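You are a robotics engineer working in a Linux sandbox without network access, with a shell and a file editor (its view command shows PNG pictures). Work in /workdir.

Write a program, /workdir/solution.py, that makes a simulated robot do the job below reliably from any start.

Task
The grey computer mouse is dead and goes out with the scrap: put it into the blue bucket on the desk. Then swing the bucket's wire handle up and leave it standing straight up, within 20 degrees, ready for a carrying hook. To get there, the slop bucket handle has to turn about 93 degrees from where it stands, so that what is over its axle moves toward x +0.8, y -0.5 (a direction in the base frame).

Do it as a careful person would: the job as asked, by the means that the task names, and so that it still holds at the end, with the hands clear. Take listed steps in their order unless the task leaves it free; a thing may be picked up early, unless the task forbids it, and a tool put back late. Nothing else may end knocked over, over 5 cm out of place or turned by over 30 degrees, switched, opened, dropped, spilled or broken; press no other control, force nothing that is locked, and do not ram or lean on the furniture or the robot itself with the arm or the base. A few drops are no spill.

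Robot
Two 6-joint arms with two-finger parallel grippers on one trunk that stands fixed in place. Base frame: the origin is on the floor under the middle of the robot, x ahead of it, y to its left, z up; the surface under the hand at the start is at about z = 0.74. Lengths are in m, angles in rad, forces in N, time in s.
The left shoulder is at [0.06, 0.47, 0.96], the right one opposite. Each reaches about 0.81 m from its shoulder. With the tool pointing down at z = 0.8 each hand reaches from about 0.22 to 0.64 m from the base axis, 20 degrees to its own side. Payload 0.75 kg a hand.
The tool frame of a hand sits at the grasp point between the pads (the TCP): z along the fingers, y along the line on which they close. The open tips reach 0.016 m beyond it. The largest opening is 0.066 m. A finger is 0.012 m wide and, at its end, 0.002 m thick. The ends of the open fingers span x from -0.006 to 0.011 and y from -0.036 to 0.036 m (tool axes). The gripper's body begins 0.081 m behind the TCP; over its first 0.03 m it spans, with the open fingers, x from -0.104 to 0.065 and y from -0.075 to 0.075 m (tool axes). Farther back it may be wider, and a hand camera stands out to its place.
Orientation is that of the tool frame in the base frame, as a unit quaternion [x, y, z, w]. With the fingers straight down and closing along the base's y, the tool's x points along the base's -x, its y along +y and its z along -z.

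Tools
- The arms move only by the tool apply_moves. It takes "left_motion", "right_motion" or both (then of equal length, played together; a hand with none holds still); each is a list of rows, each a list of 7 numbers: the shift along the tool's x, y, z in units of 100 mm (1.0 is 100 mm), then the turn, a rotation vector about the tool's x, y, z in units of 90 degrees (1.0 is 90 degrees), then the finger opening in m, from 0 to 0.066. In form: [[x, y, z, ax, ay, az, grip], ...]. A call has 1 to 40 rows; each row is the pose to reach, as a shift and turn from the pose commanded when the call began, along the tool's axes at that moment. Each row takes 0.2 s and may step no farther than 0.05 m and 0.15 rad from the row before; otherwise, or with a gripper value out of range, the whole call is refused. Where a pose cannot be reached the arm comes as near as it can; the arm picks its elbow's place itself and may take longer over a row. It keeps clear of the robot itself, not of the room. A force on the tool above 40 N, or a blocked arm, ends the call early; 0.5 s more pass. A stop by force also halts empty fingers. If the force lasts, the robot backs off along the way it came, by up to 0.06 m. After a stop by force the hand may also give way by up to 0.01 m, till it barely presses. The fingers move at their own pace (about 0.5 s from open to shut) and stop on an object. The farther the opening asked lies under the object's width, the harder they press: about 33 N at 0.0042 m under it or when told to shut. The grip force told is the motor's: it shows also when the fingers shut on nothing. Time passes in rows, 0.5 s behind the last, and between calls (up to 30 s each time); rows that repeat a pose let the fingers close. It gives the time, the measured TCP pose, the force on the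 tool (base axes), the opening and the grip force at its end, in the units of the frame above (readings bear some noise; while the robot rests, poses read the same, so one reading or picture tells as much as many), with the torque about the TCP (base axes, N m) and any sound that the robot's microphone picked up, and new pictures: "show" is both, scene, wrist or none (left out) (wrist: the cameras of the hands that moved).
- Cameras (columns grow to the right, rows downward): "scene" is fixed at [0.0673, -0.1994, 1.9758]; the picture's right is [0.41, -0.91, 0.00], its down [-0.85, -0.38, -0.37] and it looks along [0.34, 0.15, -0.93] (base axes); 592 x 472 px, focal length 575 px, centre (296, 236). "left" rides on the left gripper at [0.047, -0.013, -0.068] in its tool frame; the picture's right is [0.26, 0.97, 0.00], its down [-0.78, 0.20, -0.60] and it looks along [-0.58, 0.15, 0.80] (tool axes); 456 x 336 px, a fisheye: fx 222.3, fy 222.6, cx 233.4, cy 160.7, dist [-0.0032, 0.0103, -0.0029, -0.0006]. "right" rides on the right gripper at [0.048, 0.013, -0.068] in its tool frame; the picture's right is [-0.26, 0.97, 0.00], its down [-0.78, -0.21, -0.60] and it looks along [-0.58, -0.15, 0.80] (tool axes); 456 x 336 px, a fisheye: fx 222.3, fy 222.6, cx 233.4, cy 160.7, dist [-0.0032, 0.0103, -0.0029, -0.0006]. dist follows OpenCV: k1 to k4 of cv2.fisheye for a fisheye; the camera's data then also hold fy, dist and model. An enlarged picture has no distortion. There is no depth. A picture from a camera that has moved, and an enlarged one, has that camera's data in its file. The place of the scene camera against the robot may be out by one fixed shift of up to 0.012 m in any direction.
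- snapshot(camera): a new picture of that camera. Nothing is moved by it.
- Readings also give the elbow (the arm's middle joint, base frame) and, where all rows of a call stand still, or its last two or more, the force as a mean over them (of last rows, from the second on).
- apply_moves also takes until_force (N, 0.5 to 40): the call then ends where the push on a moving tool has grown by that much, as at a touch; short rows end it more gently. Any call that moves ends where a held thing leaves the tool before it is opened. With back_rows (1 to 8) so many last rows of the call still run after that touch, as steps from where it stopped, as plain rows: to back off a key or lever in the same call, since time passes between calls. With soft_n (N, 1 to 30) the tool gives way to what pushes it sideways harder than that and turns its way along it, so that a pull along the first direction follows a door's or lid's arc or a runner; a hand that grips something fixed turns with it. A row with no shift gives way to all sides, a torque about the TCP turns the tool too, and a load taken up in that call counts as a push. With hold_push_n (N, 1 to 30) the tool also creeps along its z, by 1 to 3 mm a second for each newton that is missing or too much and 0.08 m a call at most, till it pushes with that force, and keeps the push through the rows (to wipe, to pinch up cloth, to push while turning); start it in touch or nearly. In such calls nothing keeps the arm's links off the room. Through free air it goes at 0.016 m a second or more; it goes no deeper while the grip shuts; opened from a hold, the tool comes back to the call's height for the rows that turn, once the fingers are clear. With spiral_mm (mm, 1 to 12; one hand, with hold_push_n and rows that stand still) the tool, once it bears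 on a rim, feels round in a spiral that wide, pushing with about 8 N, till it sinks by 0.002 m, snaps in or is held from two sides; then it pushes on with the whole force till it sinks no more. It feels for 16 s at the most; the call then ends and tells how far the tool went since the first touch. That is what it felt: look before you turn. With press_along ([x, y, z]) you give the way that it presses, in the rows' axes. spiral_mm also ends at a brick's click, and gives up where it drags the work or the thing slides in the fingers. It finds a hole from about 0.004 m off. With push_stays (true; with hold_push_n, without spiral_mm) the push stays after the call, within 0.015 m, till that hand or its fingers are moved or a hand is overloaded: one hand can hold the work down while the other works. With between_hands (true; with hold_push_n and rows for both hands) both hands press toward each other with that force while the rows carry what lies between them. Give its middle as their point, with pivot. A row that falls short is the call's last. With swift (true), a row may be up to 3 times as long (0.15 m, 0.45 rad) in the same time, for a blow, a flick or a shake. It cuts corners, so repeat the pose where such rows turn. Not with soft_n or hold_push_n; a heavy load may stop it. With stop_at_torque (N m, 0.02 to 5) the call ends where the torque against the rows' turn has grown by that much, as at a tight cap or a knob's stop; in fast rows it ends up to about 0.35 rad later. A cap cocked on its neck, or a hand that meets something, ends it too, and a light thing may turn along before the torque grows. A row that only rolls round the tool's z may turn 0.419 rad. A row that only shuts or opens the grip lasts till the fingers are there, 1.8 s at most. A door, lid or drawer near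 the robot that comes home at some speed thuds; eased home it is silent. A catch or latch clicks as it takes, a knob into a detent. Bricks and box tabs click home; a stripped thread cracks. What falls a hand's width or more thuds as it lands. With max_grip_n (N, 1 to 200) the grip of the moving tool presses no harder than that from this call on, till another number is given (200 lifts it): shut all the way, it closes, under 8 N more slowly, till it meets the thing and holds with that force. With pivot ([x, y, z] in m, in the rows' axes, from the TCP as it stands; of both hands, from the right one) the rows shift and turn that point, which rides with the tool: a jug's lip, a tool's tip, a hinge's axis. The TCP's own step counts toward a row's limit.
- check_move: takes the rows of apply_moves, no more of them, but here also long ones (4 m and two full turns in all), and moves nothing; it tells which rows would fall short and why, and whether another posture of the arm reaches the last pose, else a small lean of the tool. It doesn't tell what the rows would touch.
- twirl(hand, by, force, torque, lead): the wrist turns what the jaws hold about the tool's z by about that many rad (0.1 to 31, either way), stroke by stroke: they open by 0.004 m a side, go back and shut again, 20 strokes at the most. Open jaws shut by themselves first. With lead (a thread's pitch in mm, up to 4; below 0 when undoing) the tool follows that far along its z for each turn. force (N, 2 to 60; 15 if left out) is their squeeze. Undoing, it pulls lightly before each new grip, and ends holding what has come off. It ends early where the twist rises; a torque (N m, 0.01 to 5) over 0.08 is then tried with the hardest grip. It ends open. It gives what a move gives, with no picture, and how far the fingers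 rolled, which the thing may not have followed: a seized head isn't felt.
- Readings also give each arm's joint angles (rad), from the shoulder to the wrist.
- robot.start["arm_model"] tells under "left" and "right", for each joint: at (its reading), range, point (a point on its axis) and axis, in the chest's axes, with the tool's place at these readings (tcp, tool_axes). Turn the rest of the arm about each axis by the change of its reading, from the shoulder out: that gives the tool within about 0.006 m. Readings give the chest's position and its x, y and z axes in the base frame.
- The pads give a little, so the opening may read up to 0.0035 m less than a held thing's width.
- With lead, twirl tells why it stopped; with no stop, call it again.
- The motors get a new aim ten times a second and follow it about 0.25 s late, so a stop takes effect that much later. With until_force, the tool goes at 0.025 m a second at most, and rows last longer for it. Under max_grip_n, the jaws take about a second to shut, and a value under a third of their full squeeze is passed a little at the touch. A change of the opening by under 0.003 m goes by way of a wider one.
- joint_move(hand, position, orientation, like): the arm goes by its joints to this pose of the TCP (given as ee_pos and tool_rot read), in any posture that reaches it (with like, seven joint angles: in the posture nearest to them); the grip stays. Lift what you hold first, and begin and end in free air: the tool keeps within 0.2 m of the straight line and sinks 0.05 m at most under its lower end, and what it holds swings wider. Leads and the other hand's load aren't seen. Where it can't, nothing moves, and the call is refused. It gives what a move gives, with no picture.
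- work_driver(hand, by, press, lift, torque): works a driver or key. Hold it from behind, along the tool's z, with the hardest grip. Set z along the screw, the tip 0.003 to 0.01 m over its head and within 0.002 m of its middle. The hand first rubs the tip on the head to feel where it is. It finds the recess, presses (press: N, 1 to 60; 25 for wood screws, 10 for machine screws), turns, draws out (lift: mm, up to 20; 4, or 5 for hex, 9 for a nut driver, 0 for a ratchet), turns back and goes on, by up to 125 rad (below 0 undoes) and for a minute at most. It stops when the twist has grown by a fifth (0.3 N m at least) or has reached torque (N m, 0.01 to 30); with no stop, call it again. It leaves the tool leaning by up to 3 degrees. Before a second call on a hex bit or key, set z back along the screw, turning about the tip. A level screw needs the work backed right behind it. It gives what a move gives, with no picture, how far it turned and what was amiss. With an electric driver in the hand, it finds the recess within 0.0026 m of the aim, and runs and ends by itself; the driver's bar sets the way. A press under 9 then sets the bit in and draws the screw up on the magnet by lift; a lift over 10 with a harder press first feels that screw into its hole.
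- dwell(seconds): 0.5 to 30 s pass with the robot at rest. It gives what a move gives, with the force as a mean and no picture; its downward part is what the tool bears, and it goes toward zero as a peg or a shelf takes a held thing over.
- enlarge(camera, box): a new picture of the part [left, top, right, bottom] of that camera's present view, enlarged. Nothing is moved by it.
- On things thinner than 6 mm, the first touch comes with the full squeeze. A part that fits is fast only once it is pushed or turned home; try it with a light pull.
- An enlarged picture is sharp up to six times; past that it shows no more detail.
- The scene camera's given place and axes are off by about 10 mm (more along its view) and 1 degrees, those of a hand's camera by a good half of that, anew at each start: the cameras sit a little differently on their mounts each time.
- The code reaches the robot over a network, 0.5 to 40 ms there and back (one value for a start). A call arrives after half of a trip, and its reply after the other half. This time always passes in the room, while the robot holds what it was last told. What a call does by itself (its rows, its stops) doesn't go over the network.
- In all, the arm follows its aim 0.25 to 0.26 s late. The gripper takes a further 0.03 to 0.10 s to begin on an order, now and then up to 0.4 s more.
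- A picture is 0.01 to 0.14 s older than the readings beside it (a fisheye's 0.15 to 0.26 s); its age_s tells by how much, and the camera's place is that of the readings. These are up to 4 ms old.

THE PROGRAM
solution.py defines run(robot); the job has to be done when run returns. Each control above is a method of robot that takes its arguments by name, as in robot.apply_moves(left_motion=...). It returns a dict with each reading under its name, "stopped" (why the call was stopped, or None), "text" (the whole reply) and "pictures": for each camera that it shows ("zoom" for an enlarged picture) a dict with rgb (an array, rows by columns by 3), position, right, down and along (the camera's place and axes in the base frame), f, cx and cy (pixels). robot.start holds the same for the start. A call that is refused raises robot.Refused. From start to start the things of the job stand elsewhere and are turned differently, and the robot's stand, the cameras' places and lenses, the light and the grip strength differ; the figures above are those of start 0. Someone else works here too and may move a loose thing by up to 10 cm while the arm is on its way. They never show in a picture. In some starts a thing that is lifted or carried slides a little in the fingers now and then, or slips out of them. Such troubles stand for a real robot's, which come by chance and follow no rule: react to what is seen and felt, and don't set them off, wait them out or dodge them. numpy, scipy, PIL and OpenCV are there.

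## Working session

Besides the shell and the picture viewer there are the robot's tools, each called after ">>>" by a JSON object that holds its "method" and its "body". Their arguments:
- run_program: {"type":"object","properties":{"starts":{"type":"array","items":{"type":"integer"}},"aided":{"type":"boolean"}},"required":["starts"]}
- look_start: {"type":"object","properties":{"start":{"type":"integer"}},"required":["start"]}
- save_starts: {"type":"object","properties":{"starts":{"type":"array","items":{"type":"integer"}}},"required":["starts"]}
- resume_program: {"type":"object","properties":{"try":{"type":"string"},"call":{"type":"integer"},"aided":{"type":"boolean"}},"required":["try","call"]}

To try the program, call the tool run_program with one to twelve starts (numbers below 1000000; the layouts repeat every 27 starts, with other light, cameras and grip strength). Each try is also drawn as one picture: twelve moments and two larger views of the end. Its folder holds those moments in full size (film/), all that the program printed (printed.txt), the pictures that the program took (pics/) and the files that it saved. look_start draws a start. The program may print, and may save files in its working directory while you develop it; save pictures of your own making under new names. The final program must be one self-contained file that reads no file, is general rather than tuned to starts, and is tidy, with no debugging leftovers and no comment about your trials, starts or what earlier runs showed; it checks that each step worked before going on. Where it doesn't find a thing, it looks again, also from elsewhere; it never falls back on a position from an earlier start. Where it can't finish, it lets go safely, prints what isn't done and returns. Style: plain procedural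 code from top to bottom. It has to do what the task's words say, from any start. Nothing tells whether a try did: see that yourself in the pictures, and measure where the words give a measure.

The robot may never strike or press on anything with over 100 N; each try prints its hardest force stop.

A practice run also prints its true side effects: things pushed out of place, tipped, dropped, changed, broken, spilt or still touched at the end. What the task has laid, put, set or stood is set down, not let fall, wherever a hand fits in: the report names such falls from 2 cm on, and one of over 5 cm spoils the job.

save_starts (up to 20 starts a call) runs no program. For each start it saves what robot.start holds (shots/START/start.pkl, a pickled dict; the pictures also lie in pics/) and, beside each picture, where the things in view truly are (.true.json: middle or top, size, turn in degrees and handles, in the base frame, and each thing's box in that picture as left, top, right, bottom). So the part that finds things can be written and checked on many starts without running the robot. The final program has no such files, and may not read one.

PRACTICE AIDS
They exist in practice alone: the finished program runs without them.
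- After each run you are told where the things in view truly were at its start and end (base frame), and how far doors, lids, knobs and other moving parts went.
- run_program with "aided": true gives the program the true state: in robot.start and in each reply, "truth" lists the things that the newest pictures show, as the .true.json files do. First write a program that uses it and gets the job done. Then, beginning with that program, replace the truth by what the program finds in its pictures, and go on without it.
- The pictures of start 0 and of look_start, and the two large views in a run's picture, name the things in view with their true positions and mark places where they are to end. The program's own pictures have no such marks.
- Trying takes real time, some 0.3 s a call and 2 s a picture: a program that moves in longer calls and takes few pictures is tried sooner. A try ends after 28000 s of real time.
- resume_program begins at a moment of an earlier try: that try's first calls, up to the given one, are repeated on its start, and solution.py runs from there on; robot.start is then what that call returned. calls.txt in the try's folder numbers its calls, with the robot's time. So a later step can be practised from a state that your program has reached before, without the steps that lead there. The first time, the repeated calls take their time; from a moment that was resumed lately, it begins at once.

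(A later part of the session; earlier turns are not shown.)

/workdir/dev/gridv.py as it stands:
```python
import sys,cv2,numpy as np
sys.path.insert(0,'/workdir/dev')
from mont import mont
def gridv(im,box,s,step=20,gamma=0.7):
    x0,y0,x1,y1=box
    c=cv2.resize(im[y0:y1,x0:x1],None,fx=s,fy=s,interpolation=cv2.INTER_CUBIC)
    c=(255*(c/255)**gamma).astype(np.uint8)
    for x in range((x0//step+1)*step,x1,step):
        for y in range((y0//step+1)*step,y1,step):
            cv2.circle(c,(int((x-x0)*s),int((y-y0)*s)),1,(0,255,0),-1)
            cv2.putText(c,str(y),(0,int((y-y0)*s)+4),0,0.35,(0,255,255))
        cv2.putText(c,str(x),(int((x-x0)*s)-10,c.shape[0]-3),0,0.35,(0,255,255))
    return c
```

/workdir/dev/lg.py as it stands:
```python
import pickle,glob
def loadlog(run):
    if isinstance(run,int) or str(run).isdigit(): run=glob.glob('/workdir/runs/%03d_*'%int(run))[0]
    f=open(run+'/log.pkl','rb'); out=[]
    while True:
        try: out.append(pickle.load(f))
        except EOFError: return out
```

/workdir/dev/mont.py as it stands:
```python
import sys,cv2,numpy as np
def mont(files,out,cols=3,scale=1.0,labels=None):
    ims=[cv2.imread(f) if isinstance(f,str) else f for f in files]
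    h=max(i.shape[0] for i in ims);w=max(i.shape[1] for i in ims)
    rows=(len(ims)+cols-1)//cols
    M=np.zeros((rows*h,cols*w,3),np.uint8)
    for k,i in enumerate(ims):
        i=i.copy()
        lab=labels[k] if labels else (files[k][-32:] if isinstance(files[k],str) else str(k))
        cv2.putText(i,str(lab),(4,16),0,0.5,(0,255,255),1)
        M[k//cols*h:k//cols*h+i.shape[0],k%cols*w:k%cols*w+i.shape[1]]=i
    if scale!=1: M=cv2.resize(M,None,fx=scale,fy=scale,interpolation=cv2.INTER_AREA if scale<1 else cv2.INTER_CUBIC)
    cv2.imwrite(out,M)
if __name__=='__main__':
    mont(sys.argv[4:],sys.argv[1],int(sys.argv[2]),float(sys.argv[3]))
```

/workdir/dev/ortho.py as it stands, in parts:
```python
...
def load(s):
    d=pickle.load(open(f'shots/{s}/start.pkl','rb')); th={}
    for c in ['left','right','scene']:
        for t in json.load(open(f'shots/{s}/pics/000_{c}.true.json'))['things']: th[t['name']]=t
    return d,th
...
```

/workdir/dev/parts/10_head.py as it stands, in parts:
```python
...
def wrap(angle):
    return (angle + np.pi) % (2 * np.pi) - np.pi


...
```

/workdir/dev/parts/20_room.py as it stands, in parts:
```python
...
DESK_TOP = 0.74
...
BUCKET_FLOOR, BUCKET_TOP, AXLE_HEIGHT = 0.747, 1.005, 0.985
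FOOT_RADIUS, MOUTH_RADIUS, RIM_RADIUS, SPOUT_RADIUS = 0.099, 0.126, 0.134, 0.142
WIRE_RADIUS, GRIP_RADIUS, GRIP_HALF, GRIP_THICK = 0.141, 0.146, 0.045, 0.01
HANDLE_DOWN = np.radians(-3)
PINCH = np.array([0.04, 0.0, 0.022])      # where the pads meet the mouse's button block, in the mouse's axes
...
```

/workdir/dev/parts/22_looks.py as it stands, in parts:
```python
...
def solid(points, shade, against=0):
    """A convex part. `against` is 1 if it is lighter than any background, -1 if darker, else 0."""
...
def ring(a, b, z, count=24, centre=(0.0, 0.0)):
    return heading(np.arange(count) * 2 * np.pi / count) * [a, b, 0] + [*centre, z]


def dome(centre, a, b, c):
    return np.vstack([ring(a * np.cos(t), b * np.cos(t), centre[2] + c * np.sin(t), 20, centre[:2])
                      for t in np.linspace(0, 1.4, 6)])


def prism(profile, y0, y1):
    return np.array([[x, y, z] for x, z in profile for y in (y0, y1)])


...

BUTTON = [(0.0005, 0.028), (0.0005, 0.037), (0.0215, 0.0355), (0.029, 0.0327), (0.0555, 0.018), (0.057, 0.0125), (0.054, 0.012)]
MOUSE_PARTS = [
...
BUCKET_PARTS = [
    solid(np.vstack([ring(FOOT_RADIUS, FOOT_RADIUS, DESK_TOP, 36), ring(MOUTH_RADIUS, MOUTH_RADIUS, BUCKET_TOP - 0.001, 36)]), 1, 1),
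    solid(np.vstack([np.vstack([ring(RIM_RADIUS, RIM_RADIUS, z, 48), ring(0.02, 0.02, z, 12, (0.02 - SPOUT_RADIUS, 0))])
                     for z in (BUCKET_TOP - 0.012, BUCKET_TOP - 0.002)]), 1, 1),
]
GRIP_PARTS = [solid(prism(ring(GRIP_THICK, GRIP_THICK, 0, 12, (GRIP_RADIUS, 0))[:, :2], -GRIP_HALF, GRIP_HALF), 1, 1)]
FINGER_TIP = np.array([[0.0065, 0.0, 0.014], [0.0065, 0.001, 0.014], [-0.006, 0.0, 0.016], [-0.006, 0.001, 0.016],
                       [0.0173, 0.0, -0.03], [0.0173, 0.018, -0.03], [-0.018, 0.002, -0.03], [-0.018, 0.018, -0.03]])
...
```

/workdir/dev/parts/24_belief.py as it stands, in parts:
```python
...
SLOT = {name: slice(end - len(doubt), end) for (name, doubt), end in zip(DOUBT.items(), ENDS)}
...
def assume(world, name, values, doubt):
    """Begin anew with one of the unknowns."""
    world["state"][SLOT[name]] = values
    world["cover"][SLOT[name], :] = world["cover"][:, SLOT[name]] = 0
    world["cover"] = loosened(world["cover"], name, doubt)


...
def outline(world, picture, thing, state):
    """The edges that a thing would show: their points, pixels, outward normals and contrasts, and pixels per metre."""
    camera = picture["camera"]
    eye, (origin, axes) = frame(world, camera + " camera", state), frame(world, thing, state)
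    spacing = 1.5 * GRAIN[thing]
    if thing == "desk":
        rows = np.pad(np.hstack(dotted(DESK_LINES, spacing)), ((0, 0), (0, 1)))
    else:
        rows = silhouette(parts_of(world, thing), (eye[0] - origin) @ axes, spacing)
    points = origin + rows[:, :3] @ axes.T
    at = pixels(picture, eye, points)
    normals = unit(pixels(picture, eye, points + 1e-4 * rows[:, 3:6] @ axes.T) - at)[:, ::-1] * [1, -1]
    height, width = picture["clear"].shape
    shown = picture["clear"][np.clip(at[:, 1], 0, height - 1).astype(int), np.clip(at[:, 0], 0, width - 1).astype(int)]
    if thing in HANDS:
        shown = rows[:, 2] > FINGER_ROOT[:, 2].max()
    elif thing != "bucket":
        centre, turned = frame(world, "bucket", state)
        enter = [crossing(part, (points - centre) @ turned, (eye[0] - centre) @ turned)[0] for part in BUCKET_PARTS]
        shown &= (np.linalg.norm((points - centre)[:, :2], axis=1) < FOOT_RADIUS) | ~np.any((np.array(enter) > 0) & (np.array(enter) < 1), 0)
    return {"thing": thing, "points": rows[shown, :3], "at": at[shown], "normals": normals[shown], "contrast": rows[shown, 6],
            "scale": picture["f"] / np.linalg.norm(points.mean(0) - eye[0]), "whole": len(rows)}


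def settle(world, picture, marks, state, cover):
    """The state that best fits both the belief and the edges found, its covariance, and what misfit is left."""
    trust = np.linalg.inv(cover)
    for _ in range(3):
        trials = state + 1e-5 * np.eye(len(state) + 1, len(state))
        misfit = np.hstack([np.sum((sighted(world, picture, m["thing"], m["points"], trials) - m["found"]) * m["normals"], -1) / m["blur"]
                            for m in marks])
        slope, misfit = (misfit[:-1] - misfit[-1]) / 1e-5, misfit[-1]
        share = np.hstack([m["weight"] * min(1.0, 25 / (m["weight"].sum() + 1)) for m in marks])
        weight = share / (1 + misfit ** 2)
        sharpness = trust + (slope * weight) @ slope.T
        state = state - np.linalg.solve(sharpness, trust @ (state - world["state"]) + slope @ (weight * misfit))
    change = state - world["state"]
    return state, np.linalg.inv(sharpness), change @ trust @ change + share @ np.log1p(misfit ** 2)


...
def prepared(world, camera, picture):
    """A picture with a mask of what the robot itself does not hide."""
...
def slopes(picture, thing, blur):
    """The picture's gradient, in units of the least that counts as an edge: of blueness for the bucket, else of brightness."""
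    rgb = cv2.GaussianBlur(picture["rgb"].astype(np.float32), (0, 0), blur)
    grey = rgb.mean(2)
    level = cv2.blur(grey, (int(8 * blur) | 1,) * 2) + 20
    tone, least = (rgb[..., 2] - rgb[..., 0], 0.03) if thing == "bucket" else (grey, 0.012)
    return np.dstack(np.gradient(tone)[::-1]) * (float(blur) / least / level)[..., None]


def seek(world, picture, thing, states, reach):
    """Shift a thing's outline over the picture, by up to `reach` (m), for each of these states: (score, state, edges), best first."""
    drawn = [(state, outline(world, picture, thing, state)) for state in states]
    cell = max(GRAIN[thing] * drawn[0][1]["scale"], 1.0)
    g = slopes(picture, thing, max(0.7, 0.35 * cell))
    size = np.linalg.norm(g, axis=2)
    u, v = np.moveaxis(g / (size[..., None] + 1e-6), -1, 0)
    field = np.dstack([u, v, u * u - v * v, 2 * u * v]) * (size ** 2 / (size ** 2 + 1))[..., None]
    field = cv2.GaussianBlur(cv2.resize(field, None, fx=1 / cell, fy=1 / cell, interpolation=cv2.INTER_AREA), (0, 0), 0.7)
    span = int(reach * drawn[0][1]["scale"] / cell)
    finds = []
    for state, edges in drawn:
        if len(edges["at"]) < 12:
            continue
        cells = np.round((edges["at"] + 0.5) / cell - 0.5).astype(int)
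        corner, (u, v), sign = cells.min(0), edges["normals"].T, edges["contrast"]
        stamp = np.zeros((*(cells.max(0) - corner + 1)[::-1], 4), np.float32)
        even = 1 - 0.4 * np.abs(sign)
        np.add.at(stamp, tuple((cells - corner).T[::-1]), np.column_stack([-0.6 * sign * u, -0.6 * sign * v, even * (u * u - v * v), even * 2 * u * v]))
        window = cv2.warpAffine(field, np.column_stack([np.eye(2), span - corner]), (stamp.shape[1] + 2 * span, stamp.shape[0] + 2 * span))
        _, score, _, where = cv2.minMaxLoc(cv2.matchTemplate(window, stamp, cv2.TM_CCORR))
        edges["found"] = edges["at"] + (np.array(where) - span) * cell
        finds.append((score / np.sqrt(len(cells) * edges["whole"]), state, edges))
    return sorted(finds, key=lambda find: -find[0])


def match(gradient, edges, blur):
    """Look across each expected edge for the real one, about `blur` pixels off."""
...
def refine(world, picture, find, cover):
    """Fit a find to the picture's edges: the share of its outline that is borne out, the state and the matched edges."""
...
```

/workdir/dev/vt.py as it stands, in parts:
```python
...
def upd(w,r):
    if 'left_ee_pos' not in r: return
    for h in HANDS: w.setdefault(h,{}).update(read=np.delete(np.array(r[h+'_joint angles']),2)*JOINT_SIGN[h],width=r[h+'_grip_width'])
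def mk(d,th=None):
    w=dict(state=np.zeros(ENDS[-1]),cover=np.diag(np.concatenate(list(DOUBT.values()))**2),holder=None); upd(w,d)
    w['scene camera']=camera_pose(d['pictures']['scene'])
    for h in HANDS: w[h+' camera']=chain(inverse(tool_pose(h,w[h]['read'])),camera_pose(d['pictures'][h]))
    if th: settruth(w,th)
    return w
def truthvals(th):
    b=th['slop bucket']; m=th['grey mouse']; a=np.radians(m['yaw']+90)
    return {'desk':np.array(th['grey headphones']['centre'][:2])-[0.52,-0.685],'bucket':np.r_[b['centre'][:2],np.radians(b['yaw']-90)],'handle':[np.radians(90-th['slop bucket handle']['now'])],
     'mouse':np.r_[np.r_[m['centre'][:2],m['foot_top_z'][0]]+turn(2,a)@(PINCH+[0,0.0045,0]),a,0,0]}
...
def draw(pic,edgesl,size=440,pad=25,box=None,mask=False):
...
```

View /workdir/dev/m2.png

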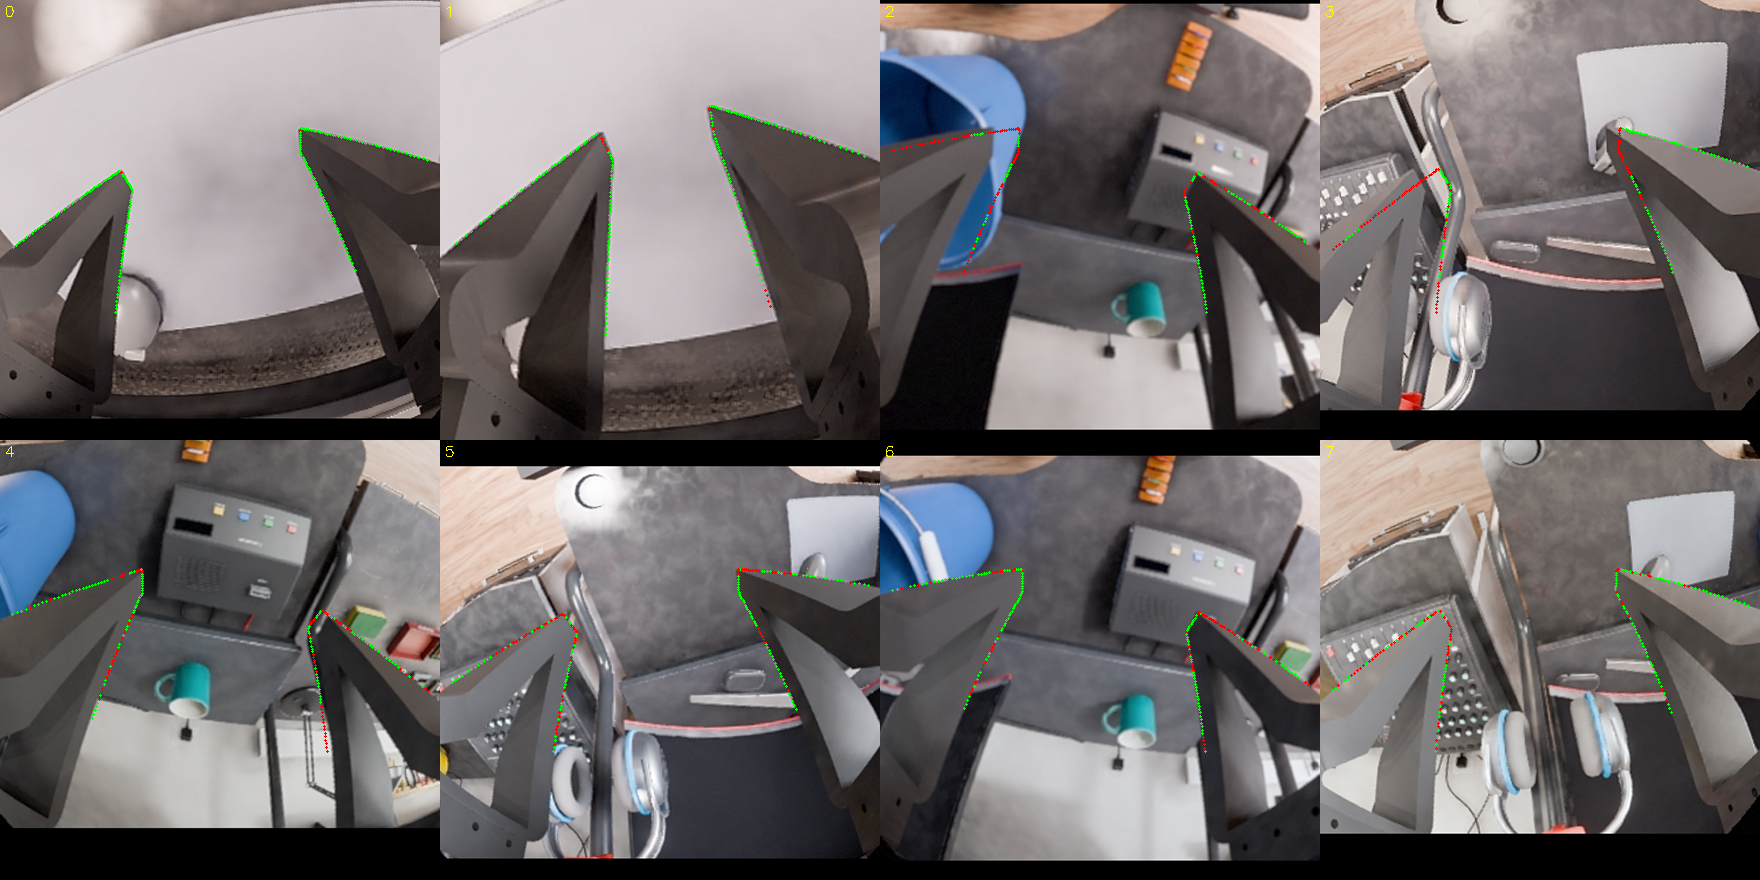

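```bash
cd /workdir && python3 - <<'E'
import re
p='dev/parts/22_looks.py'; s=open(p).read()
a=s.index('BUTTON = '); b=s.index('BUCKET_PARTS')
s=s[:a]+'''BUTTON = [(0.002, 0.0305), (-0.0012, 0.0363), (0.02, 0.0348), (0.028, 0.0327), (0.0555, 0.019), (0.057, 0.0155), (0.0535, 0.0142)]
MOUSE_PARTS = [
    solid(np.vstack([ring(0.0582, 0.0313, z, 20, (-0.003, 0.0)) for z in (0.001, 0.0055)]), 0, -1),
    solid(dome((-0.003, 0.0, 0.0057), 0.057, 0.03, 0.031), 2),
    solid(dome((-0.0117, -0.0153, 0.0025), 0.037, 0.024, 0.0215), 1),
    solid(prism(BUTTON, 0.0036, 0.0205), 3),
    solid(prism(BUTTON, -0.0036, -0.0205), 3),
    solid(prism(ring(0.006, 0.006, 0, 10, (0.0265, 0.0298))[:, :2], -0.0032, 0.0032), 0, -1),
]
'''+s[b:]
a=s.index('FINGER_TIP = '); b=s.index('DESK_LINES')
s=s[:a]+'''FINGER_TIP = np.array([[x, y, z] for x, z in ((0.008, 0.0138), (-0.003, 0.0166)) for y in (-0.0004, 0.0002)]
                      + [[x, y, -0.033] for x in (0.0188, -0.0147) for y in (0.002, 0.018)])
FINGER_ROOT = np.array([[x, y, z] for x, z in ((0.019, -0.03), (-0.014, -0.03), (0.026, -0.05), (0.022, -0.075), (-0.034, -0.075))
                        for y in (0.002, 0.026)])
'''+s[b:]
open(p,'w').write(s)
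p='dev/parts/24_belief.py'; s=open(p).read()
a=s.index('    level = cv2.blur'); b=s.index('def seek')
s=s[:a]+'''    patch = (int(8 * blur) | 1,) * 2
    tone, gain = grey, float(blur) / 0.012 / (cv2.blur(grey, patch) + 20)
    if thing == "bucket":
        blue = (rgb[..., 2] - rgb[..., 0]) / (rgb[..., 2] + 15)
        cast = np.median(blue[np.abs(blue) < 0.25])
        tone = rgb[..., 2] * (1 - cast) - rgb[..., 0]
        gain *= 0.4 * np.clip((0.22 + cast - cv2.erode(blue, np.ones(patch))) / 0.08, 0, 1)
    return np.dstack(np.gradient(tone)[::-1]) * gain[..., None]


'''+s[b:]
open(p,'w').write(s)
E
cat > dev/tune_bucket.py <<'E'
exec(open('dev/vt.py').read())
log=loadlog(12); d=log[0][3]; th={t['name']:t for t in d['truth']}
V=[]; w=mk(d,th)
import copy
for n,name,kw,r,st in log[1:]:
    upd(w,r)
    for k,c in (r.get('pictures') or {}).items():
        if n==2 or n>42: w2=copy.deepcopy(w); V.append([w2,prepared(w2,kw['camera'],c)])
TC=pickle.load(open('dev/truecams.pkl','rb'))
for s in range(40):
    d,th=load(s); w=mk(d,th); V.append([w,prepared(w,'scene',d['pictures']['scene'])])
for r in V:
    assume(r[0],'bucket',r[0]['state'][SLOT['bucket']],[.0005,.0005,.005]); assume(r[0],'handle',r[0]['state'][SLOT['handle']],[.004]); r+=[{k:slopes(r[1],k,0.8) for k in ('bucket','handle')},None]
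def build(v):
    global BUCKET_PARTS,GRIP_PARTS
    BUCKET_PARTS=[solid(np.vstack([ring(v[0],v[0],DESK_TOP+0.002,36),ring(v[1],v[1],0.998,36)]),1,1),
     solid(np.vstack([ring(v[2],v[2],v[3],48),ring(v[4],v[4],1.004,48)]+[ring(v[6],v[6],z,24,(v[6]-v[5],0)) for z in (v[3],1.004)]),1,1)]
    GRIP_PARTS=[solid(prism(ring(v[7],v[7],0,12,(v[8],0))[:,:2],-v[9],v[9]),1,1)]
v=np.array([.099,.126,.134,.993,.133,.142,.03,.01,.146,.045])
def score(v,sig,things):
    build(v); a=0
    for w,pic,g,x in V:
      for t in things:
        e=outline(w,pic,t,x)
        if len(e['at'])>3: e=match(g[t],e,sig); a+=(e['weight']*np.exp(-0.5*(e['off']/e['blur'])**2)-0.3).sum()*(0.3 if pic['camera']=='scene' else 1)
    return a
for it,(sig,step) in enumerate([(2,.002),(1.5,.001),(1.5,.001),(1,.001),(1,.0005),(1,.0005),(.7,.0005),(0.7,.0003)]):
    build(v); Q=[]
    for r in V:
        w,pic=r[:2]; q,r[3],e=refine(w,pic,seek(w,pic,'bucket',[w['state']],0.06)[0],w['cover']); Q.append(q)
    print(it,np.percentile(Q,[0,25,50,100]),v,np.mean([r[3][SLOT['scene camera']] for r in V[-40:]],0),np.std([r[3][SLOT['scene camera']] for r in V[-40:]],0))
    for i in range(len(v)):
        T=['bucket'] if i<7 else ['handle']; best=score(v,sig,T)
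        for sg in (1,-1):
            for rep in range(3):
                u=v.copy(); u[i]+=sg*step*(5 if i==6 else 1); sc=score(u,sig,T)
                if sc>best: v,best=u,sc
                else: break
print(v); build(v)
mont([draw(pic,[match(g[t],e,0.8) for t in g for e in [outline(w,pic,t,x)] if len(e['at'])],pad=10) for w,pic,g,x in [V[i] for i in (0,2,4,8,10,12,14,15)]],'dev/m2.png',4,1)
E
time python3 dev/tune_bucket.py
```

```text
0 [0.2711 0.5282 0.6099 0.9202] [0.099 0.126 0.134 0.993 0.133 0.142 0.03  0.01  0.146 0.045] [-0.0005  0.0006  0.0341 -0.0001  0.002  -0.0001] [0.0053 0.005  0.0153 0.0077 0.0076 0.0027]
1 [0.2621 0.5379 0.6358 0.929 ] [0.099 0.128 0.134 0.995 0.133 0.142 0.03  0.004 0.146 0.043] [-0.0005  0.0004  0.0343 -0.0002  0.002  -0.0001] [0.0053 0.0052 0.015  0.0076 0.0076 0.0029]
2 [0.2559 0.5346 0.6538 0.9287] [0.099 0.129 0.134 0.995 0.133 0.143 0.03  0.004 0.145 0.042] [-0.0004  0.0005  0.0339 -0.0001  0.002   0.    ] [0.0053 0.005  0.0148 0.0077 0.0076 0.0029]
3 [0.2559 0.5346 0.6538 0.9287] [0.099 0.129 0.134 0.995 0.133 0.143 0.03  0.005 0.144 0.041] [-0.0004  0.0005  0.0339 -0.0001  0.002   0.    ] [0.0053 0.005  0.0148 0.0077 0.0076 0.0029]
4 [0.2559 0.5346 0.6538 0.9287] [0.099 0.129 0.134 0.995 0.133 0.143 0.03  0.006 0.143 0.041] [-0.0004  0.0005  0.0339 -0.0001  0.002   0.    ] [0.0053 0.005  0.0148 0.0077 0.0076 0.0029]
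5 [0.2559 0.5346 0.6538 0.9287] [0.099  0.129  0.134  0.995  0.133  0.143  0.03   0.007  0.1425 0.041 ] [-0.0004  0.0005  0.0339 -0.0001  0.002   0.    ] [0.0053 0.005  0.0148 0.0077 0.0076 0.0029]
6 [0.2559 0.5346 0.6538 0.9287] [0.099  0.129  0.134  0.995  0.133  0.143  0.03   0.007  0.1425 0.041 ] [-0.0004  0.0005  0.0339 -0.0001  0.002   0.    ] [0.0053 0.005  0.0148 0.0077 0.0076 0.0029]
7 [0.2559 0.5346 0.6538 0.9287] [0.099  0.129  0.134  0.995  0.133  0.143  0.03   0.007  0.1425 0.0415] [-0.0004  0.0005  0.0339 -0.0001  0.002   0.    ] [0.0053 0.005  0.0148 0.0077 0.0076 0.0029]
[0.099  0.129  0.134  0.995  0.133  0.143  0.03   0.007  0.1425 0.0409]
real	0m33.711s
user	0m53.991s
sys	0m0.890s
```

View /workdir/dev/m2.png

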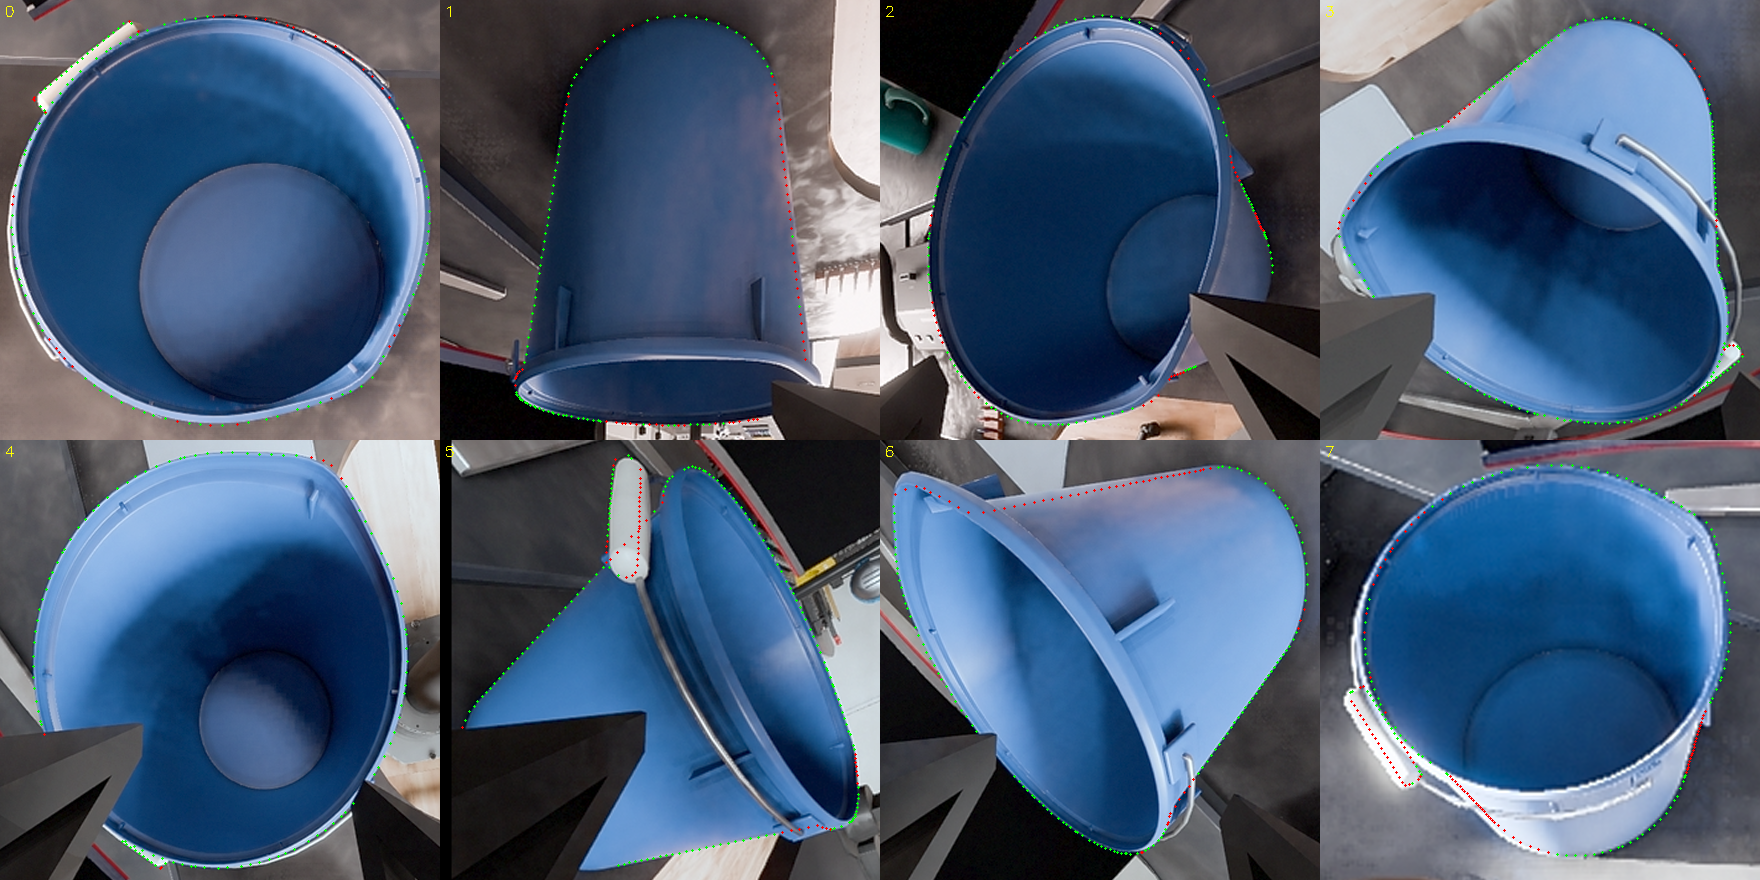

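```bash
cd /workdir && sed -i 's/^v=np.array(\[.099.*/v=np.array([.101,.131,.138,.995,.137,.147,.03,.0095,.146,.043])/' dev/tune_bucket.py && python3 dev/tune_bucket.py | tail -4; python3 - <<'E'
import sys; sys.path.insert(0,'dev')
from gridv import *
P='runs/012_start22/pics/'
a=gridv(cv2.imread(P+'081_zoom.png'),(60,60,300,350),3,400,0.8)
b=gridv(cv2.imread(P+'002_zoom.png'),(100,30,340,370),2.56,400,0.8)
mont([a,b,cv2.resize(cv2.imread('dev/m2.png')[440:,440:880],(700,700))],'dev/m1.png',3,1)
E
```

```text
5 [0.4279 0.5712 0.6927 0.9326] [0.101  0.133  0.138  0.995  0.137  0.1475 0.045  0.0075 0.146  0.043 ] [0.0004 0.0011 0.0147 0.0016 0.0021 0.0002] [0.0046 0.004  0.0118 0.0076 0.0078 0.0025]
6 [0.4279 0.5712 0.6927 0.9326] [0.101  0.133  0.138  0.995  0.137  0.1475 0.045  0.0075 0.146  0.043 ] [0.0004 0.0011 0.0147 0.0016 0.0021 0.0002] [0.0046 0.004  0.0118 0.0076 0.0078 0.0025]
7 [0.4279 0.5712 0.6927 0.9326] [0.101  0.133  0.138  0.995  0.137  0.1475 0.045  0.0075 0.146  0.043 ] [0.0004 0.0011 0.0147 0.0016 0.0021 0.0002] [0.0046 0.004  0.0118 0.0076 0.0078 0.0025]
[0.101  0.133  0.138  0.9953 0.137  0.1475 0.045  0.0075 0.146  0.043 ]
```

View /workdir/dev/m1.png

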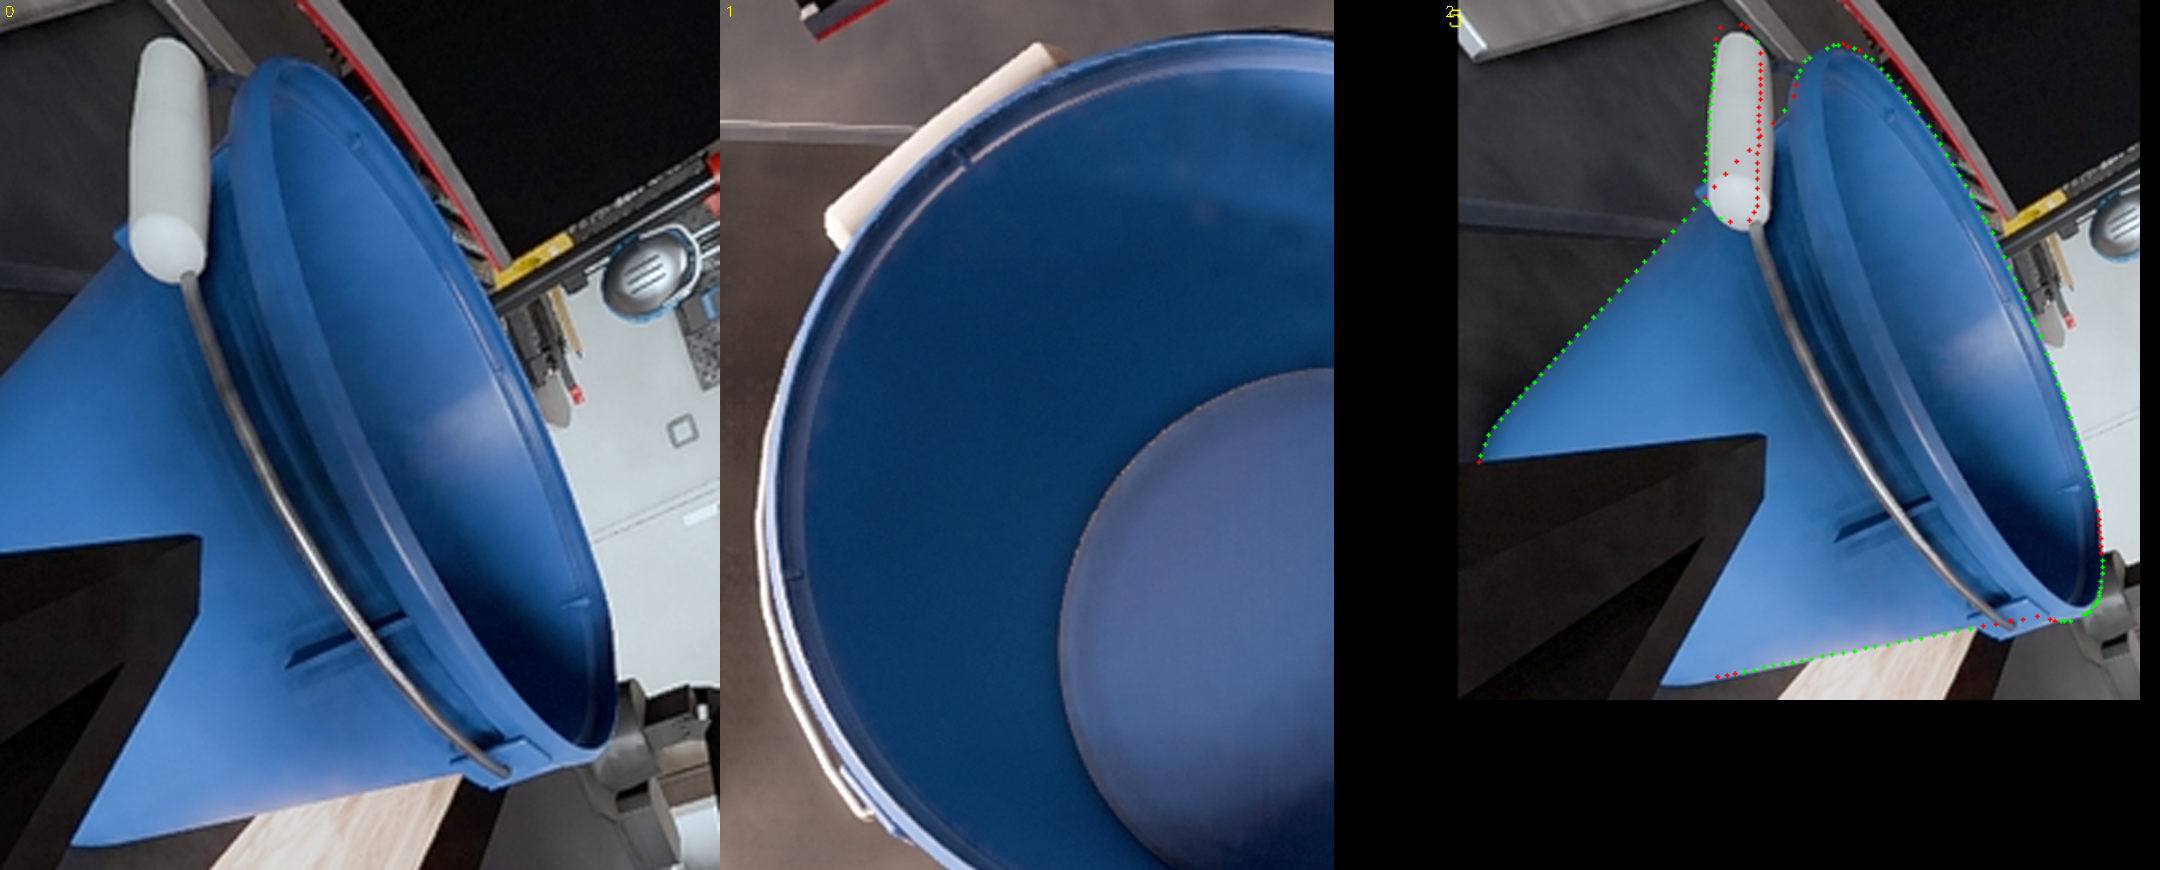

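```bash
cd /workdir && python3 - <<'E'
p='dev/parts/20_room.py'; s=open(p).read()
s=s.replace("0.099, 0.126, 0.134, 0.142","0.102, 0.134, 0.139, 0.1485").replace("WIRE_RADIUS, GRIP_RADIUS, GRIP_HALF, GRIP_THICK = 0.141, 0.146, 0.045, 0.01","WIRE_RADIUS, GRIP_HALF, GRIP_THICK = 0.146, 0.044, 0.0095").replace("GRIP_RADIUS","WIRE_RADIUS")
open(p,'w').write(s)
p='dev/parts/22_looks.py'; s=open(p).read()
s=s.replace("GRIP_RADIUS","WIRE_RADIUS").replace("BUCKET_TOP - 0.001, 36","BUCKET_TOP - 0.006, 36").replace("ring(0.02, 0.02, z, 12, (0.02 - SPOUT_RADIUS, 0))","ring(0.045, 0.045, z, 24, (0.045 - SPOUT_RADIUS, 0))").replace("(BUCKET_TOP - 0.012, BUCKET_TOP - 0.002)","(BUCKET_TOP - 0.01, BUCKET_TOP - 0.002)")
open(p,'w').write(s)
p='dev/parts/24_belief.py'; s=open(p).read()
s=s.replace("min(1.0, 25 /","min(1.0, 12 /")
s+='''def guessed(world, name, values):
    """States like the believed one, but for these values of one unknown."""
    states = np.tile(world["state"], (len(values), 1))
    states[:, SLOT[name]] = values
    return states


def grid(*axes):
    return np.stack(np.meshgrid(*axes, indexing="ij"), -1).reshape(-1, len(axes))


def believe(world, picture, marks, state, loose):
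    """Take matched edges into the belief; as a thing that was moved, if they do not agree with what was known."""
    still, moved = (settle(world, picture, marks, state, cover) for cover in (world["cover"], loose))
    world["state"], world["cover"], _ = still if still[2] < moved[2] + 12 else moved


'''
open(p,'w').write(s)
E
cat > dev/t2.py <<'E'
exec(open('dev/vt.py').read())
np.set_printoptions(precision=3)
ims=[];lab=[]
for s in range(40):
    d,th=load(s); w=mk(d); T=truthvals(th); w['state'][SLOT['bucket']]=[0.45,-3,0]; w['state'][SLOT['handle']]=HANDLE_DOWN; w['state'][SLOT['mouse']]=[.45,0,.742+PINCH[2],0,0,0]
    t=time.time(); pic=prepared(w,'scene',d['pictures']['scene']); out=[s]
    def best(thing,states,reach,k,cov=None): 
        F=seek(w,pic,thing,states,reach)[:k]
        return sorted([refine(w,pic,f,w['cover'] if cov is None else cov)+(f[0],i) for i,f in enumerate(F)],key=lambda a:-a[0])
    q,x,e,_,_=best('desk',guessed(w,'desk',grid([0],np.arange(-.3,.41,.1))),0.1,2)[0]; believe(w,pic,[e],x,w['cover']); out+=['desk %.2f'%q,x[SLOT['desk']]-T['desk']]
    assume(w,'bucket',[.45,0,0],[.3,.3,.001])
    q,x,eb,_,_=best('bucket',guessed(w,'bucket',grid([.42],np.arange(-.6,.61,.2),[0])),0.15,2)[0]; w['state']=x
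    B=np.radians(np.arange(0,360,5)); S=[]; gb=slopes(pic,'bucket',.7); gh=slopes(pic,'handle',.7)
    for y in guessed(w,'bucket',grid(*x[SLOT['bucket']][:2],B)):
        r=[]
        for g,t_ in ((gb,'bucket'),(gh,'handle')):
            e=outline(w,pic,t_,y)
            if len(e['at'])==0: r.append(0); continue
            e=match(g,e,0.0015*e['scale']); r.append((e['weight']*np.exp(-0.25*(e['off']/e['blur'])**2)-0.3).sum())
        S.append(r)
    S=np.array(S); S[:,0]-=np.median(S[:,0]); tot=S.sum(1); k=np.argmax(tot); far=np.abs(wrap(B-T['bucket'][2]))>0.35
    out+=['bucket %.2f'%q,x[SLOT['bucket']][:2]-T['bucket'][:2],'bear %d'%np.degrees(wrap(B[k]-T['bucket'][2])),S[k].round(1),tot[far].max().round(1),'dz %.3f'%x[SLOT['scene camera']][2]]
    w['state'][SLOT['bucket']][2]=B[k]
    R=best('mouse',guessed(w,'mouse',grid([.3,.52],np.arange(-.6,.61,.22),[.742+PINCH[2]],np.radians(np.arange(-180,180,12)),[0],[0])),0.12,12)
    good=[r for r in R if np.linalg.norm((r[1][SLOT['mouse']]-T['mouse'])[:2])<0.05 and abs(wrap((r[1][SLOT['mouse']]-T['mouse'])[3]))<.3]; bad=[r for r in R if not any(r is g for g in good)]
    out+=['mouse']+['%.2f %.2f #%d'%(r[0][0],r[0][3],r[0][4]) if r else None for r in (good,bad)]+[(R[0][1][SLOT['mouse']]-T['mouse'])[[0,1,3]],'%.1fs'%(time.time()-t)]
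    print(*out,flush=True)
E
time python3 dev/t2.py
```

```text
0 desk 0.70 [-0.013  0.03 ] bucket 0.47 [-0.008  0.023] bear 1 [6.9 4.7] 4.5 dz 0.014 mouse 0.54 0.42 #0 0.29 0.36 #4 [-0.008  0.031  0.016] 2.9s
1 desk 0.43 [ 0.015 -0.011] bucket 0.41 [ 0.006 -0.002] bear 4 [ 9.6 12.5] 8.1 dz 0.015 mouse 0.57 0.49 #0 0.33 0.30 #9 [ 0.012 -0.001 -0.001] 2.7s
2 desk 0.82 [-0.018 -0.005] bucket 0.70 [-0.017 -0.007] bear 1 [15.6  4.2] 0.9 dz 0.005 mouse 0.57 0.58 #0 0.27 0.33 #8 [-0.019 -0.01  -0.004] 2.8s
3 desk 0.81 [ 0.037 -0.001] bucket 0.65 [ 0.027 -0.004] bear 0 [15.9 10.9] 1.4 dz -0.002 mouse 0.58 0.46 #1 0.31 0.38 #3 [ 0.032 -0.007 -0.014] 3.0s
4 desk 0.60 [0.012 0.004] bucket 0.44 [ 0.008 -0.003] bear 1 [11.5 -1.1] 0.1 dz 0.001 mouse 0.43 0.41 #0 0.29 0.36 #5 [ 0.009 -0.002  0.   ] 2.6s
5 desk 0.61 [-0.014 -0.015] bucket 0.64 [-0.013 -0.018] bear -1 [14.2  7.2] -0.0 dz -0.005 mouse 0.57 0.40 #1 0.31 0.34 #2 [-0.018 -0.019  0.009] 2.6s
6 desk 0.76 [0.011 0.014] bucket 0.61 [0.015 0.   ] bear 0 [9.8 7.2] 1.6 dz -0.003 mouse 0.58 0.52 #0 0.30 0.35 #6 [ 0.016  0.003 -0.01 ] 2.5s
7 desk 0.75 [-0.017 -0.004] bucket 0.42 [-0.011 -0.006] bear 47 [2.8 4.9] 7.7 dz 0.012 mouse 0.59 0.55 #0 0.37 0.32 #10 [-0.011 -0.003  0.002] 2.7s
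8 desk 0.61 [-0.002 -0.009] bucket 0.68 [-0.003 -0.008] bear 0 [11.2  6. ] 8.7 dz -0.006 mouse 0.58 0.44 #1 0.32 0.34 #4 [-0.    -0.007 -0.   ] 2.8s
9 desk 0.58 [-0.009  0.004] bucket 0.39 [-0.006  0.007] bear 3 [10.  -0.8] -2.5 dz 0.011 mouse 0.40 0.35 #1 0.32 0.35 #0 [-0.01   0.004  0.028] 2.4s
10 desk 0.43 [0.004 0.002] bucket 0.58 [-0.004  0.001] bear 0 [6.2 6.6] 4.9 dz 0.005 mouse 0.58 0.42 #1 0.38 0.35 #4 [-0.006  0.004  0.004] 2.4s
11 desk 0.76 [0.012 0.021] bucket 0.58 [0.008 0.009] bear 1 [14.2 13.7] -0.4 dz -0.002 mouse 0.60 0.45 #1 0.27 0.35 #4 [ 0.008  0.01  -0.001] 2.8s
12 desk 0.29 [-0.066 -0.433] bucket 0.51 [-0.007 -0.024] bear 3 [11.4  3. ] 1.3 dz 0.014 mouse 0.61 0.42 #1 0.31 0.32 #5 [-0.005 -0.033  0.003] 2.8s
13 desk 0.81 [-0.008 -0.012] bucket 0.65 [-0.01  -0.017] bear -4 [9.4 7.1] 3.5 dz 0.009 mouse 0.36 0.34 #5 0.25 0.34 #4 [-0.009 -0.018  0.018] 3.0s
14 desk 0.46 [-0.015 -0.006] bucket 0.63 [-0.015 -0.014] bear 0 [14.9  4.5] -3.3 dz 0.013 mouse 0.54 0.46 #1 0.31 0.43 #2 [-0.02  -0.019 -0.01 ] 2.6s
15 desk 0.67 [-0.007 -0.008] bucket 0.48 [-0.004 -0.01 ] bear -3 [11.6  7.5] 4.0 dz -0.013 mouse 0.55 0.44 #1 0.34 0.35 #4 [-0.    -0.007  0.007] 2.3s
16 desk 0.79 [0.007 0.019] bucket 0.66 [0.003 0.017] bear 0 [13.8  9.3] -0.0 dz -0.003 mouse 0.63 0.60 #0 0.28 0.35 #4 [ 0.006  0.016 -0.003] 2.7s
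17 desk 0.62 [-0.008  0.013] bucket 0.50 [-0.009  0.002] bear 0 [ 3.7 11.3] 5.2 dz 0.032 mouse 0.42 0.37 #2 0.29 0.33 #5 [-0.01   0.001 -0.004] 2.8s
18 desk 0.75 [-0.001 -0.008] bucket 0.67 [-0.002 -0.008] bear 0 [15.2  6.8] -0.2 dz -0.004 mouse 0.54 0.58 #0 0.32 0.33 #8 [ 0.001 -0.01  -0.003] 2.7s
19 desk 0.74 [-0.001  0.022] bucket 0.66 [-0.001  0.011] bear 1 [14.3  6.9] 2.8 dz -0.003 mouse 0.60 0.60 #0 0.31 0.41 #2 [ 0.002  0.014 -0.008] 2.9s
20 desk 0.72 [0.011 0.007] bucket 0.61 [ 0.005 -0.003] bear 3 [13.5  9.6] 8.5 dz -0.006 mouse 0.60 0.36 #2 0.30 0.30 #11 [0.01  0.001 0.004] 2.8s
21 desk 0.73 [-0.01  -0.002] bucket 0.69 [-0.009  0.001] bear 0 [14.2  7.8] 0.6 dz 0.001 mouse 0.58 0.45 #1 0.34 0.35 #2 [-0.012 -0.003  0.   ] 2.6s
22 desk 0.80 [ 0.013 -0.006] bucket 0.66 [ 0.009 -0.014] bear 2 [16.1  7.1] -2.0 dz -0.014 mouse 0.57 0.56 #0 0.29 0.30 #11 [ 0.009 -0.013 -0.01 ] 3.0s
23 desk 0.43 [-0.023 -0.004] bucket 0.64 [-0.024 -0.001] bear 1 [15.4  4.9] 0.6 dz -0.008 mouse 0.54 0.48 #0 0.34 0.35 #2 [-0.028 -0.002 -0.005] 2.6s
24 desk 0.26 [-0.114 -0.473] bucket 0.45 [-0.001  0.001] bear 0 [11.1 16. ] 0.1 dz 0.001 mouse 0.48 0.46 #0 0.32 0.36 #4 [-0.011  0.002 -0.014] 2.5s
25 desk 0.51 [ 0.01  -0.017] bucket 0.62 [ 0.006 -0.019] bear -1 [12.3  4.1] -2.3 dz 0.009 mouse 0.55 0.39 #1 0.30 0.33 #5 [ 0.006 -0.021  0.007] 2.7s
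26 desk 0.73 [ 0.002 -0.003] bucket 0.68 [ 0.001 -0.005] bear 0 [ 9.9 -1.3] -1.4 dz 0.002 mouse 0.59 0.41 #2 0.38 0.34 #10 [-0.003 -0.007 -0.003] 3.0s
27 desk 0.48 [ 0.006 -0.009] bucket 0.64 [ 0.001 -0.014] bear 1 [13.1  3.3] -0.8 dz -0.010 mouse 0.57 0.41 #1 0.30 0.30 #11 [ 0.003 -0.016 -0.004] 2.6s
28 desk 0.44 [-0.006 -0.005] bucket 0.42 [-0.001 -0.   ] bear -1 [11.1 15.1] 7.9 dz -0.005 mouse 0.58 0.42 #1 0.33 0.33 #10 [-0.003  0.005 -0.001] 2.7s
29 desk 0.70 [-0.01  -0.003] bucket 0.65 [-0.004 -0.003] bear 1 [16.   6.7] 4.2 dz -0.015 mouse 0.65 0.58 #0 0.29 0.29 #7 [-0.003  0.001 -0.002] 2.9s
30 desk 0.74 [ 0.002 -0.015] bucket 0.64 [-0.001 -0.015] bear 0 [11.2 10.5] 4.2 dz -0.012 mouse 0.43 0.41 #0 0.31 0.39 #1 [ 0.003 -0.015 -0.001] 2.9s
31 desk 0.77 [0.004 0.006] bucket 0.67 [-0.    -0.002] bear -3 [13.3  6.4] -2.0 dz -0.010 mouse 0.60 0.57 #0 0.33 0.39 #3 [ 0.002 -0.001  0.011] 2.7s
32 desk 0.54 [-0.002  0.009] bucket 0.53 [0.003 0.018] bear 3 [6.7 7.6] 10.6 dz 0.012 mouse 0.54 0.56 #0 0.30 0.34 #8 [0.016 0.024 0.031] 2.5s
33 desk 0.70 [ 0.    -0.011] bucket 0.43 [ 0.002 -0.018] bear 0 [2.3 8.3] 7.3 dz -0.008 mouse 0.58 0.56 #0 0.35 0.33 #5 [ 0.005 -0.017 -0.009] 2.6s
34 desk 0.74 [-0.017 -0.007] bucket 0.66 [-0.011 -0.012] bear 2 [6.2 6. ] 5.3 dz -0.002 mouse 0.61 0.41 #1 0.33 0.35 #4 [-0.009 -0.01   0.005] 2.6s
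35 desk 0.77 [-0.002  0.003] bucket 0.54 [ 0.004 -0.001] bear 3 [8.5 3. ] 8.3 dz -0.014 mouse 0.58 0.42 #1 0.36 0.30 #10 [0.    0.003 0.006] 2.8s
36 desk 0.65 [0.008 0.009] bucket 0.46 [0.013 0.001] bear -1 [11.3 10.6] 5.3 dz 0.007 mouse 0.61 0.54 #0 0.31 0.32 #5 [ 0.011  0.003 -0.001] 2.8s
37 desk 0.58 [ 0.008 -0.042] bucket 0.45 [ 0.01  -0.039] bear 0 [4.6 8.9] 0.3 dz 0.001 mouse 0.55 0.57 #0 0.31 0.35 #3 [ 0.006 -0.041 -0.004] 2.3s
38 desk 0.78 [-0.006  0.022] bucket 0.65 [-0.007  0.016] bear -3 [7.5 2.6] 8.6 dz -0.001 mouse 0.66 0.57 #0 0.31 0.33 #6 [-0.004  0.021  0.002] 2.9s
39 desk 0.53 [-0.022 -0.017] bucket 0.62 [-0.022 -0.011] bear -40 [0.3 3.1] 3.5 dz 0.003 mouse 0.56 0.55 #0 0.33 0.37 #2 [-0.02  -0.004  0.021] 2.2s
real	1m48.099s
user	2m18.696s
sys	0m0.459s
```

```bash
cd /workdir && cat > dev/t3.py <<'E'
exec(open('dev/vt.py').read())
ims=[];lab=[]
for s in (12,24,23,10):
    d,th=load(s); w=mk(d,th); pic=prepared(w,'scene',d['pictures']['scene'])
    q,x,e=refine(w,pic,seek(w,pic,'desk',[w['state']],0.05)[0],w['cover']); ims.append(draw(pic,[e],box=(296,236,296),size=500)); lab.append('%d %.2f'%(s,q)); print(s,pic['position'])
for s in (7,39,33,1):
    d,th=load(s); w=mk(d,th); pic=prepared(w,'scene',d['pictures']['scene'])
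    q,x,e=refine(w,pic,seek(w,pic,'bucket',[w['state']],0.05)[0],w['cover']); ims.append(draw(pic,[e,match(slopes(pic,'handle',.7),outline(w,pic,'handle',x),0.8)],size=500,pad=12)); lab.append('%d %.2f'%(s,q))
mont(ims,'dev/m1.png',4,1,lab)
E
python3 dev/t3.py
```

```text
12 [0.4666 0.4224 2.0059]
24 [ 0.6086 -0.0772  1.9801]
23 [0.4359 0.1367 2.0103]
10 [ 0.5587 -0.1389  1.9613]
```

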